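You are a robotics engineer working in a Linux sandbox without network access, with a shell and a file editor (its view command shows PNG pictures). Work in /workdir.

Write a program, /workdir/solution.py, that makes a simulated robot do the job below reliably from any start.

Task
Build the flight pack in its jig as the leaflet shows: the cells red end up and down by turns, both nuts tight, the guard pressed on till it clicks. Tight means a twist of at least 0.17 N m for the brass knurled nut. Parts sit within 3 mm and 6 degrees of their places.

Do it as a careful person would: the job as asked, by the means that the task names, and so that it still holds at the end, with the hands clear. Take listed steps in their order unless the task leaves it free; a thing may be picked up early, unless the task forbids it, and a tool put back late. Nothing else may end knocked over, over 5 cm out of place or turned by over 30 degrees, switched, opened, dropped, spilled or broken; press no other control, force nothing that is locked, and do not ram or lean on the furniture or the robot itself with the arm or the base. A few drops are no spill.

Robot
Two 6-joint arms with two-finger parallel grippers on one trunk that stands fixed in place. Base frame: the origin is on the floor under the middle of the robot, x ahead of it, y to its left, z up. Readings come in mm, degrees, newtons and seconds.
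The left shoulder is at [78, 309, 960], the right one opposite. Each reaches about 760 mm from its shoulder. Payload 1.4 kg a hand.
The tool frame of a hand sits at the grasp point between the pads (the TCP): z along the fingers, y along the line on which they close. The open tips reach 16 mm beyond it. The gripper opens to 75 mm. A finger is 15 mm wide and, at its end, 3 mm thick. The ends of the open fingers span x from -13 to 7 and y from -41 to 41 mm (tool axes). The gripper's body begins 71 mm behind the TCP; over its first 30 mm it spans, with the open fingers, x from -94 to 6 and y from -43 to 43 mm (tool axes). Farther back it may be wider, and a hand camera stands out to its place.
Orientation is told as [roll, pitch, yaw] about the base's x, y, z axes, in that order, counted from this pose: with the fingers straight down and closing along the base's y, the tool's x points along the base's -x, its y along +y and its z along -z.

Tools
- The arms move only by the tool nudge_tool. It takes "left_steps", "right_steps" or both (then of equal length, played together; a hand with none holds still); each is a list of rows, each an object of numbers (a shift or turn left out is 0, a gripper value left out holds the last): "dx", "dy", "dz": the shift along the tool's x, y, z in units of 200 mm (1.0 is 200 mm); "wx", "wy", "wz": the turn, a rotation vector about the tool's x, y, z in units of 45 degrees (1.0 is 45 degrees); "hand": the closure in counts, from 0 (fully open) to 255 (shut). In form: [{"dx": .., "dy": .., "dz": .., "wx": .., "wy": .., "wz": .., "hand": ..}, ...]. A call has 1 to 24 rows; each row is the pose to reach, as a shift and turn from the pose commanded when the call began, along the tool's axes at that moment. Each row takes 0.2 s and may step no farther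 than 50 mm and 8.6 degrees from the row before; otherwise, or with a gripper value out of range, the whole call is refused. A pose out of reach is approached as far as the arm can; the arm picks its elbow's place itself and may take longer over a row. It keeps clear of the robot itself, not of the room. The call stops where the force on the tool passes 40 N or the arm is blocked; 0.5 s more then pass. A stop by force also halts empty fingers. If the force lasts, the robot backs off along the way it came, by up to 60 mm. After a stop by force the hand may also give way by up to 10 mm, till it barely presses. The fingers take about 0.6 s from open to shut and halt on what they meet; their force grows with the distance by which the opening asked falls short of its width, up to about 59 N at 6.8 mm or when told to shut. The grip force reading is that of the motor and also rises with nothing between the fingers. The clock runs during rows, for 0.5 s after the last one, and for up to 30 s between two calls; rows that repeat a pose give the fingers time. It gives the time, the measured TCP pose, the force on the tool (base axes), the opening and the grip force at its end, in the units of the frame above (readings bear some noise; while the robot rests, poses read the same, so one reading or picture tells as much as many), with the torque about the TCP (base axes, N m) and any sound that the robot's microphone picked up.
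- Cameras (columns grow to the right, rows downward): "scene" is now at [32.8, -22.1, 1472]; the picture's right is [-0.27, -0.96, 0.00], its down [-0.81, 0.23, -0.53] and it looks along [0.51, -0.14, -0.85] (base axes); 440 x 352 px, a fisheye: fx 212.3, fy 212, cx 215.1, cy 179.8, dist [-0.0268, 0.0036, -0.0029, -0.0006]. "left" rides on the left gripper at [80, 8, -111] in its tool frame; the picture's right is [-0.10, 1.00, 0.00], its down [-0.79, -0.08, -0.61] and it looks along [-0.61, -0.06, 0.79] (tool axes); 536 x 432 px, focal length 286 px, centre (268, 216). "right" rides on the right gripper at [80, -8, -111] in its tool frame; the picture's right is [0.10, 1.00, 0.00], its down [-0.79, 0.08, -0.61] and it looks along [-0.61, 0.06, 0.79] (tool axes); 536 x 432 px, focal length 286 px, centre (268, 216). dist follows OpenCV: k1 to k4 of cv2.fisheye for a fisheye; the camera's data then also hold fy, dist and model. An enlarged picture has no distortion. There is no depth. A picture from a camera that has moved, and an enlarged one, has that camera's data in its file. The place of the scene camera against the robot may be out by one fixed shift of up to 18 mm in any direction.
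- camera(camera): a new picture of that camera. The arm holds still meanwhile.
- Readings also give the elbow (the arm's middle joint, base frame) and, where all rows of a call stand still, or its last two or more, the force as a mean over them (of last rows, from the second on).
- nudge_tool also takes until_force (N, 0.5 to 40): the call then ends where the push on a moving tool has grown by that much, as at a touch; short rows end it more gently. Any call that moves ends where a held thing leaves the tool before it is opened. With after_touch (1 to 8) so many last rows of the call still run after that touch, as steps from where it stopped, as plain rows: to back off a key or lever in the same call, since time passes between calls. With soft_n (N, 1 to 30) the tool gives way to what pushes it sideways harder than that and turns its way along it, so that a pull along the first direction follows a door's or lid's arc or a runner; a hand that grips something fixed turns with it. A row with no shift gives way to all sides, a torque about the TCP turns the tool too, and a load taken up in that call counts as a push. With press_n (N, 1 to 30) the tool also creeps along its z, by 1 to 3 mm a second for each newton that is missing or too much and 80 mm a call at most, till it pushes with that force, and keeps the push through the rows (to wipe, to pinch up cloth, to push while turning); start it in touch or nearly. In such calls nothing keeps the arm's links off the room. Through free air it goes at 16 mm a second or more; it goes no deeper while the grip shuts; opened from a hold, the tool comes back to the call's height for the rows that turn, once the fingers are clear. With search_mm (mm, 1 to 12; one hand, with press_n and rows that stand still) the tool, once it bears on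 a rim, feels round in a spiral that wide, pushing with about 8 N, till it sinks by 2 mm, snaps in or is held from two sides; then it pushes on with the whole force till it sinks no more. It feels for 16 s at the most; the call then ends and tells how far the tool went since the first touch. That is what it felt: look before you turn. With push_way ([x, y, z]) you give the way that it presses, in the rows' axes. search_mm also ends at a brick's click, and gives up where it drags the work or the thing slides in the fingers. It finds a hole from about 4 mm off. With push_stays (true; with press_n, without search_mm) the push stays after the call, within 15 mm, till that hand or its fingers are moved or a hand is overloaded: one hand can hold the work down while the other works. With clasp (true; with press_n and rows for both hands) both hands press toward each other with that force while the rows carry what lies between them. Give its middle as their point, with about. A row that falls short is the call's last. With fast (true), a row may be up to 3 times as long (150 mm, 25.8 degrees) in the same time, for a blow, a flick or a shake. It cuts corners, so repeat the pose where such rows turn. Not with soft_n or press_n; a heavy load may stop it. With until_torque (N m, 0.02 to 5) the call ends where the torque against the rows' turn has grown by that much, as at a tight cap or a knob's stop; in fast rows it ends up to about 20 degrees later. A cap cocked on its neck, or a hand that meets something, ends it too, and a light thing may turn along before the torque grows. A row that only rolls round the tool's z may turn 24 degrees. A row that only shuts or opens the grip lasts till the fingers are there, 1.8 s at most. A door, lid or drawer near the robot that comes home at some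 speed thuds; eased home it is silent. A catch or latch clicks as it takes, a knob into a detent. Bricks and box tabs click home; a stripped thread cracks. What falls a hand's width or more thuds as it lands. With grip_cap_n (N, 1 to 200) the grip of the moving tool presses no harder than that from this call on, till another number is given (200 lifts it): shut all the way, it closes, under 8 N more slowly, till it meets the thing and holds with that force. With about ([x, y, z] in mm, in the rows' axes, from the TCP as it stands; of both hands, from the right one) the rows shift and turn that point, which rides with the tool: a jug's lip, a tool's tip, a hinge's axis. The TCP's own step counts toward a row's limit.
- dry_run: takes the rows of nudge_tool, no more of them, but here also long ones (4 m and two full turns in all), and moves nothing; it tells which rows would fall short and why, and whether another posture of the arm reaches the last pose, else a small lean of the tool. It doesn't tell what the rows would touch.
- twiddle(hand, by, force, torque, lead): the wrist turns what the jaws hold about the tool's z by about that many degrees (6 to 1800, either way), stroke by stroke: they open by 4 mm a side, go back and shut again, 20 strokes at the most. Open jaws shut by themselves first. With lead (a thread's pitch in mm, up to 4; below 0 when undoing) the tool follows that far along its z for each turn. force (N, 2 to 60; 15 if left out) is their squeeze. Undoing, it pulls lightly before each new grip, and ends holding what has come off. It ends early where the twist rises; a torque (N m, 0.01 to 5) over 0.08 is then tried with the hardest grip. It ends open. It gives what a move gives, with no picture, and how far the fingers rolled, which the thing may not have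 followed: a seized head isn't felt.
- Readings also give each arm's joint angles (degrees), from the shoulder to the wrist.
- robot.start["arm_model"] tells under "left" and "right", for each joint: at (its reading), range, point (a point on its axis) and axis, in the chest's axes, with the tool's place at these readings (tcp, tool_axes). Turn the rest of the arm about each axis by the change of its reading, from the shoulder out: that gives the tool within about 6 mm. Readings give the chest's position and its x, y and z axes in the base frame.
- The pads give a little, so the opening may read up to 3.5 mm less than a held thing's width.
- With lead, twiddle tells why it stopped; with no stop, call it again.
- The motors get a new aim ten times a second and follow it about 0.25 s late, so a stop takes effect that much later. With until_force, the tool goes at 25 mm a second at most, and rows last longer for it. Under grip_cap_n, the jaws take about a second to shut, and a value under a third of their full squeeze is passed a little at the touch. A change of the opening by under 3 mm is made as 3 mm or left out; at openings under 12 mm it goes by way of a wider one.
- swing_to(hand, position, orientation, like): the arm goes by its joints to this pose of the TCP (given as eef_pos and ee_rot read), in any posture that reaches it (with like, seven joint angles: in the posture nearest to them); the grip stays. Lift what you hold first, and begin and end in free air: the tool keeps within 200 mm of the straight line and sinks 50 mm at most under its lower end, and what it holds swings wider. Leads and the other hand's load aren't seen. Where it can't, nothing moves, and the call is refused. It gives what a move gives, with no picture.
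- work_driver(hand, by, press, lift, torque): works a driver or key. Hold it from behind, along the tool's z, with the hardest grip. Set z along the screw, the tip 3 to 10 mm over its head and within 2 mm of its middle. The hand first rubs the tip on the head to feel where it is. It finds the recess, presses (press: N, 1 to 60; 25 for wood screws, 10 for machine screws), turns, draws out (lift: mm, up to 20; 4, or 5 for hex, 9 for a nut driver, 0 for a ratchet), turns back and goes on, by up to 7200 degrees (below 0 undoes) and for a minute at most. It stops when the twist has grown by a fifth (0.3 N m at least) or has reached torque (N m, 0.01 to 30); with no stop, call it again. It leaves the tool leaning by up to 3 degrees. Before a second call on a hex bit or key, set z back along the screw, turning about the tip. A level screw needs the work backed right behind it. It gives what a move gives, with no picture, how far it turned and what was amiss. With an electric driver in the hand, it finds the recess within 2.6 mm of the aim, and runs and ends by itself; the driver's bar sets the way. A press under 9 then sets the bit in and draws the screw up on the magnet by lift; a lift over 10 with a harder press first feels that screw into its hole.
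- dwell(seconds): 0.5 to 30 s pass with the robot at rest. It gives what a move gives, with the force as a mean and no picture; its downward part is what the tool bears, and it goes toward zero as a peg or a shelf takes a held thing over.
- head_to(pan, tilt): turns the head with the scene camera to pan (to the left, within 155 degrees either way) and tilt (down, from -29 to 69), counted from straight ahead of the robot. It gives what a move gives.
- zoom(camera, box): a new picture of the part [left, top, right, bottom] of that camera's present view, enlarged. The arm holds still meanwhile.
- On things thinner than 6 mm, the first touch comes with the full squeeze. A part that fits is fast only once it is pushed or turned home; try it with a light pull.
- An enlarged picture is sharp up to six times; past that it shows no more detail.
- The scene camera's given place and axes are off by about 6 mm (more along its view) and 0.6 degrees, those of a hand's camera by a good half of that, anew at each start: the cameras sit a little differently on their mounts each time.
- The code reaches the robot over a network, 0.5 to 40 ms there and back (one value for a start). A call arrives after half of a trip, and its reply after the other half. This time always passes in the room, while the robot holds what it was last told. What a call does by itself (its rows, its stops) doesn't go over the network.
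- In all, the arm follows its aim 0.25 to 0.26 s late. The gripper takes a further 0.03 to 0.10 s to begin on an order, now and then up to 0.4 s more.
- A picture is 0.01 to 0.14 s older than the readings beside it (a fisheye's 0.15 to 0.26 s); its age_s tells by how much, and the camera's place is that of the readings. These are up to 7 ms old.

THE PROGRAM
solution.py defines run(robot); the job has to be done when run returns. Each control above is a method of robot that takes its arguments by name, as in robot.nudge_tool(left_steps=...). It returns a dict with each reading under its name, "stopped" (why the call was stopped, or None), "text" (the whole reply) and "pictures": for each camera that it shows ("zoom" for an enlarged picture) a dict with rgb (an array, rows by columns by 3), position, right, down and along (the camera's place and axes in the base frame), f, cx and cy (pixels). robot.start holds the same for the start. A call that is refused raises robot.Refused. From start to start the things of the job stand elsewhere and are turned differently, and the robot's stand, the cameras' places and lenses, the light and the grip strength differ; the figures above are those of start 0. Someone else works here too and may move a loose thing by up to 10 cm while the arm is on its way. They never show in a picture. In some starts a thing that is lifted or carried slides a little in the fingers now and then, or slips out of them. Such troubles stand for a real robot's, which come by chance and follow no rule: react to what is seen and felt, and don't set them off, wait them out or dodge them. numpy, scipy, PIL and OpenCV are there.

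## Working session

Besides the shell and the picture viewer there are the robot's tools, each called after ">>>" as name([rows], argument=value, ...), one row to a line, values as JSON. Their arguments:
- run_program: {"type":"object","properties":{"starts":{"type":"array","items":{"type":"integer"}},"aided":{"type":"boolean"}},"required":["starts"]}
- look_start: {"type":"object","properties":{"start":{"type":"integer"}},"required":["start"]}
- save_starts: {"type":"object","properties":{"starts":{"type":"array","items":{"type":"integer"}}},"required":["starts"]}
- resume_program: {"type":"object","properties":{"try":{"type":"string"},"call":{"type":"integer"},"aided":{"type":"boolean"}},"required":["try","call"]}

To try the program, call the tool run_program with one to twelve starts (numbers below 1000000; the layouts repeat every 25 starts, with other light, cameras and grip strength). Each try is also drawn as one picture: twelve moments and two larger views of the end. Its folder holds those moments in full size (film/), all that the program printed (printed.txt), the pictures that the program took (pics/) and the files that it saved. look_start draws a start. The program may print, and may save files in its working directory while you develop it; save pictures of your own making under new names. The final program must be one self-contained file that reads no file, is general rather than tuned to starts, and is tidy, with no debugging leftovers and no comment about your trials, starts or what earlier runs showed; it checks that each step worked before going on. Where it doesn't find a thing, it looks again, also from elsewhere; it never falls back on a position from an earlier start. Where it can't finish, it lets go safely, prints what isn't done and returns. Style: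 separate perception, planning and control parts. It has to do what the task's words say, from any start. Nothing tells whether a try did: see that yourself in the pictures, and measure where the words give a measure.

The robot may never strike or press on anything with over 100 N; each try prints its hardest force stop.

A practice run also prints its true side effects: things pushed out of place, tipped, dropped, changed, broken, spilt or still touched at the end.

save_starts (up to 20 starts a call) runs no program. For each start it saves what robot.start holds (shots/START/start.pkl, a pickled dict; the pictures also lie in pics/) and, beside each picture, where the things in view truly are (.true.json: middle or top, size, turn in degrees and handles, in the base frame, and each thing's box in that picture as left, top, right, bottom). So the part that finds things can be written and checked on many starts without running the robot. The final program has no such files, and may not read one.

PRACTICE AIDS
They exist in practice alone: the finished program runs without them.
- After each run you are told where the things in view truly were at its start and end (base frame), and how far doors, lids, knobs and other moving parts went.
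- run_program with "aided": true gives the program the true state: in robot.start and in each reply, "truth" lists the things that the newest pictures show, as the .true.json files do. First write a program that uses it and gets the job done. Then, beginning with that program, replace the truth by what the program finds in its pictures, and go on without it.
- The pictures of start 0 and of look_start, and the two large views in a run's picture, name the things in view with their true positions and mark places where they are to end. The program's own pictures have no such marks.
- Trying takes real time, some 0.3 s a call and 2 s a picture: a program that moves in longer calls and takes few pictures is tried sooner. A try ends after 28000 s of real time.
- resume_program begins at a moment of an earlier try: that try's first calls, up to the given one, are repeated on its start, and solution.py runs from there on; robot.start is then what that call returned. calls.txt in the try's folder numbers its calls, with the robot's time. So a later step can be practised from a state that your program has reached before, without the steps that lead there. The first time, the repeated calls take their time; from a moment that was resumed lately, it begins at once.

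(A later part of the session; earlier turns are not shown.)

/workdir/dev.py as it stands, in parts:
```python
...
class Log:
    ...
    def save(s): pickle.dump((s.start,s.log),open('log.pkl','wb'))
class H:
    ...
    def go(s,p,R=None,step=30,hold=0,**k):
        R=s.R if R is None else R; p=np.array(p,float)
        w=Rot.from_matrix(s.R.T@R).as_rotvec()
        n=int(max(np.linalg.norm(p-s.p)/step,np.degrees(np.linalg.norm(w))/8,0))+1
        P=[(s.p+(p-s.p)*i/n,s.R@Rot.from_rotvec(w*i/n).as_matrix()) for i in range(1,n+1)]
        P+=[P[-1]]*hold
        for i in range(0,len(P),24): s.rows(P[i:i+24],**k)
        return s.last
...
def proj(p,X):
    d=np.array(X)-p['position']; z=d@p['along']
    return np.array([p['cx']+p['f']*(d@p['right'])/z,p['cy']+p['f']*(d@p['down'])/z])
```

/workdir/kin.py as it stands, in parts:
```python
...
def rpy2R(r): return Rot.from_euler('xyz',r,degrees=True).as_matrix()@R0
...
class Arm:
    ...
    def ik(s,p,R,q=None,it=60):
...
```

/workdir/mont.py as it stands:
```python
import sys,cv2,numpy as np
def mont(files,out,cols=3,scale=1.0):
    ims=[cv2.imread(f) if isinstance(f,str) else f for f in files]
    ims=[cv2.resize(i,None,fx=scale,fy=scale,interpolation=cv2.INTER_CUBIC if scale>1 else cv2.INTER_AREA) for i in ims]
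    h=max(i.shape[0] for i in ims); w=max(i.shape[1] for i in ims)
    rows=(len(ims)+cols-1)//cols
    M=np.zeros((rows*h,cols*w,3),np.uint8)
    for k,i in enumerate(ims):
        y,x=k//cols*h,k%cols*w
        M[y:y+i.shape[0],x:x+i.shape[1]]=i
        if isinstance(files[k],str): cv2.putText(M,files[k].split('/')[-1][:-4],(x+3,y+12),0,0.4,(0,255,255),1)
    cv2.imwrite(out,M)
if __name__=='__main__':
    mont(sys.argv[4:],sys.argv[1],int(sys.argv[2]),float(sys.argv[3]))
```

```bash
cd /workdir
cat >> dev.py <<'EOF'
def cam_in_tool(hand):
    sg=1 if hand=='left' else -1
    return np.array([80,8*sg,-111.])
def view_pose(hand,X,dist,rpy,ang=17):
    R=rpy2R(rpy); c=cam_in_tool(hand); a=np.radians(ang)
    d=np.array([-np.sin(a),0,np.cos(a)])
    return np.array(X)-R@(c+d*dist),R
def zoom_at(robot,cam,p,X,size):
    u=proj(p,X); z=(np.array(X)-p['position'])@p['along']; h=max(size/2*p['f']/z,20)
    u=np.clip(u,[h,h],[536-h,432-h])
    b=[u[0]-h,u[1]-h,u[0]+h,u[1]+h]
    return robot.zoom(camera=cam,box=[int(v) for v in b])['pictures']['zoom']
EOF
cat > solution.py <<'EOF'
import sys,time; sys.path.insert(0,'/workdir')
from dev import *
np.set_printoptions(precision=2,suppress=True,linewidth=200)
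def run(robot):
    robot=Log(robot); t0=time.time()
    R=H(robot,'right'); L=H(robot,'left')
    def look(h,X,dist,rpy,zs):
        p,Rm=view_pose(h.h,X,dist,rpy)
        q,e=h.arm.ik(p,Rm,h.q())
        if e>1: print('unreach',X,rpy,e); return
        h.go(h.p+[0,0,max(0,900-h.p[2])]); h.go([p[0],p[1],max(p[2],900)],Rm); h.go(p,Rm,hold=2)
        t=time.time()
        pic=robot.camera(camera=h.h)['pictures'][h.h]
        for Y,s in zs: zoom_at(robot,h.h,pic,Y,s)
        print(len(robot.log),X,p,time.time()-t,time.time()-t0)
    # start 1
    look(R,[388,-329,770],230,[0,0,0],[([388,-329,770],200),([388,-270,790],90),([388,-390,790],90)])
    look(R,[388,-329,790],220,[0,-45,0],[([388,-329,790],200),([388,-255,790],110)])
    look(R,[456,-311,745],230,[0,0,0],[([456,-311,745],200),([456,-255,745],80)])
    look(R,[623,-288,745],200,[0,-30,0],[([623,-288,745],200),([648,-304,750],70)])
    look(R,[623,-288,745],200,[0,-30,40],[([623,-288,745],200),([648,-304,750],70)])
    look(R,[398,-81,745],200,[0,0,20],[([398,-81,745],200),([408,-125,745],100)])
    look(R,[506,-76,750],240,[0,-10,20],[([506,-76,745],240),([506,10,745],80)])
    R.go([300,-300,950],rpy2R([0,0,0]))
    look(L,[506,164,790],220,[0,-10,-10],[([506,164,780],200),([478,140,800],90)])
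    look(L,[428,72,745],170,[0,-10,-30],[([428,72,745],60)])
    look(L,[446,288,745],170,[0,-10,0],[([446,288,745],60)])
    look(L,[506,-76,750],240,[0,-35,-50],[([506,-76,745],240),([506,10,745],80)])
    robot.save()
EOF
```

```text
(no output)
```

>>> run_program(starts=[1])

```text
start 1: the program ran to its end; ended at 51 s after 66 calls; force stops 0; side effects: none; picture: runs/008_start1/film.png
truly, at the start (base frame, mm): cell shell middle [388.0, -329.0, 786.0], turned -90.0 degrees; lithium cell middle [478.0, 164.0, 776.0], turned -90.0 degrees; lithium cell middle [478.0, 216.0, 776.0], turned -90.0 degrees; lithium cell middle [534.0, 113.0, 776.0], turned -90.0 degrees; lithium cell middle [534.0, 216.0, 776.0], turned -90.0 degrees; lithium cell middle [478.0, 112.0, 776.0], turned -90.0 degrees; orange spacer frame middle [456.0, -311.0, 745.0], turned -90.0 degrees; green contact board middle [623.0, -288.0, 750.0], turned -31.0 degrees; blue pack cover middle [398.0, -81.0, 745.0], turned -68.0 degrees; brass knurled nut middle [428.0, 72.0, 746.0], turned 86.0 degrees; brass knurled nut middle [413.0, 194.0, 746.0], turned -107.0 degrees; red connector guard middle [446.0, 288.0, 747.0], turned -82.0 degrees
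truly, at the end (base frame, mm): cell shell middle [388.0, -329.0, 786.0], turned -90.0 degrees; lithium cell middle [478.0, 164.0, 776.0], turned -90.0 degrees; lithium cell middle [478.0, 216.0, 776.0], turned -90.0 degrees; lithium cell middle [534.0, 113.0, 776.0], turned -90.0 degrees; lithium cell middle [534.0, 216.0, 776.0], turned -90.0 degrees; lithium cell middle [478.0, 112.0, 776.0], turned -90.0 degrees; orange spacer frame middle [456.0, -311.0, 745.0], turned -90.0 degrees; green contact board middle [623.0, -288.0, 750.0], turned -31.0 degrees; blue pack cover middle [398.0, -81.0, 745.0], turned -68.0 degrees; brass knurled nut middle [428.0, 72.0, 746.0], turned 86.0 degrees; flight pack leaflet middle [730.0, -52.0, 885.0], turned -88.0 degrees
7 [388, -329, 770] [ 400.75 -321.    878.95] 3.214751958847046 10.110108852386475
13 [388, -329, 790] [ 328.81 -321.    871.36] 2.4573421478271484 19.565215587615967
19 [456, -311, 745] [ 468.75 -303.    853.95] 1.9063787460327148 29.3219895362854
25 [623, -288, 745] [ 601.51 -280.    825.27] 2.505631923675537 38.04244947433472
31 [623, -288, 745] [ 601.4  -295.68  825.27] 2.352398157119751 47.35978841781616
37 [398, -81, 745] [415.49 -66.12 825.26] 2.520444869995117 58.11895561218262
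43 [506, -76, 750] [493.02 -72.21 868.42] 2.227806806564331 65.88607573509216
50 [506, 164, 790] [502.82 156.44 890.6 ] 3.1396830081939697 82.26939082145691
55 [428, 72, 745] [442.08  54.63 801.05] 1.8899579048156738 89.63509106636047
60 [446, 288, 745] [466.88 280.   801.05] 1.637197732925415 100.24970936775208
66 [506, -76, 750] [461.35 -35.24 852.72] 2.6474502086639404 113.19690608978271
```

```bash
cd /workdir; ls runs/008_start1/pics/*.png | wc -l; python3 mont.py /tmp/m.png 4 0.9 $(ls runs/008_start1/pics/*.png | tail -n +4 | head -16);  python3 mont.py /tmp/m2.png 4 0.9 $(ls runs/008_start1/pics/*.png | tail -n +20)
```

```text
35
```

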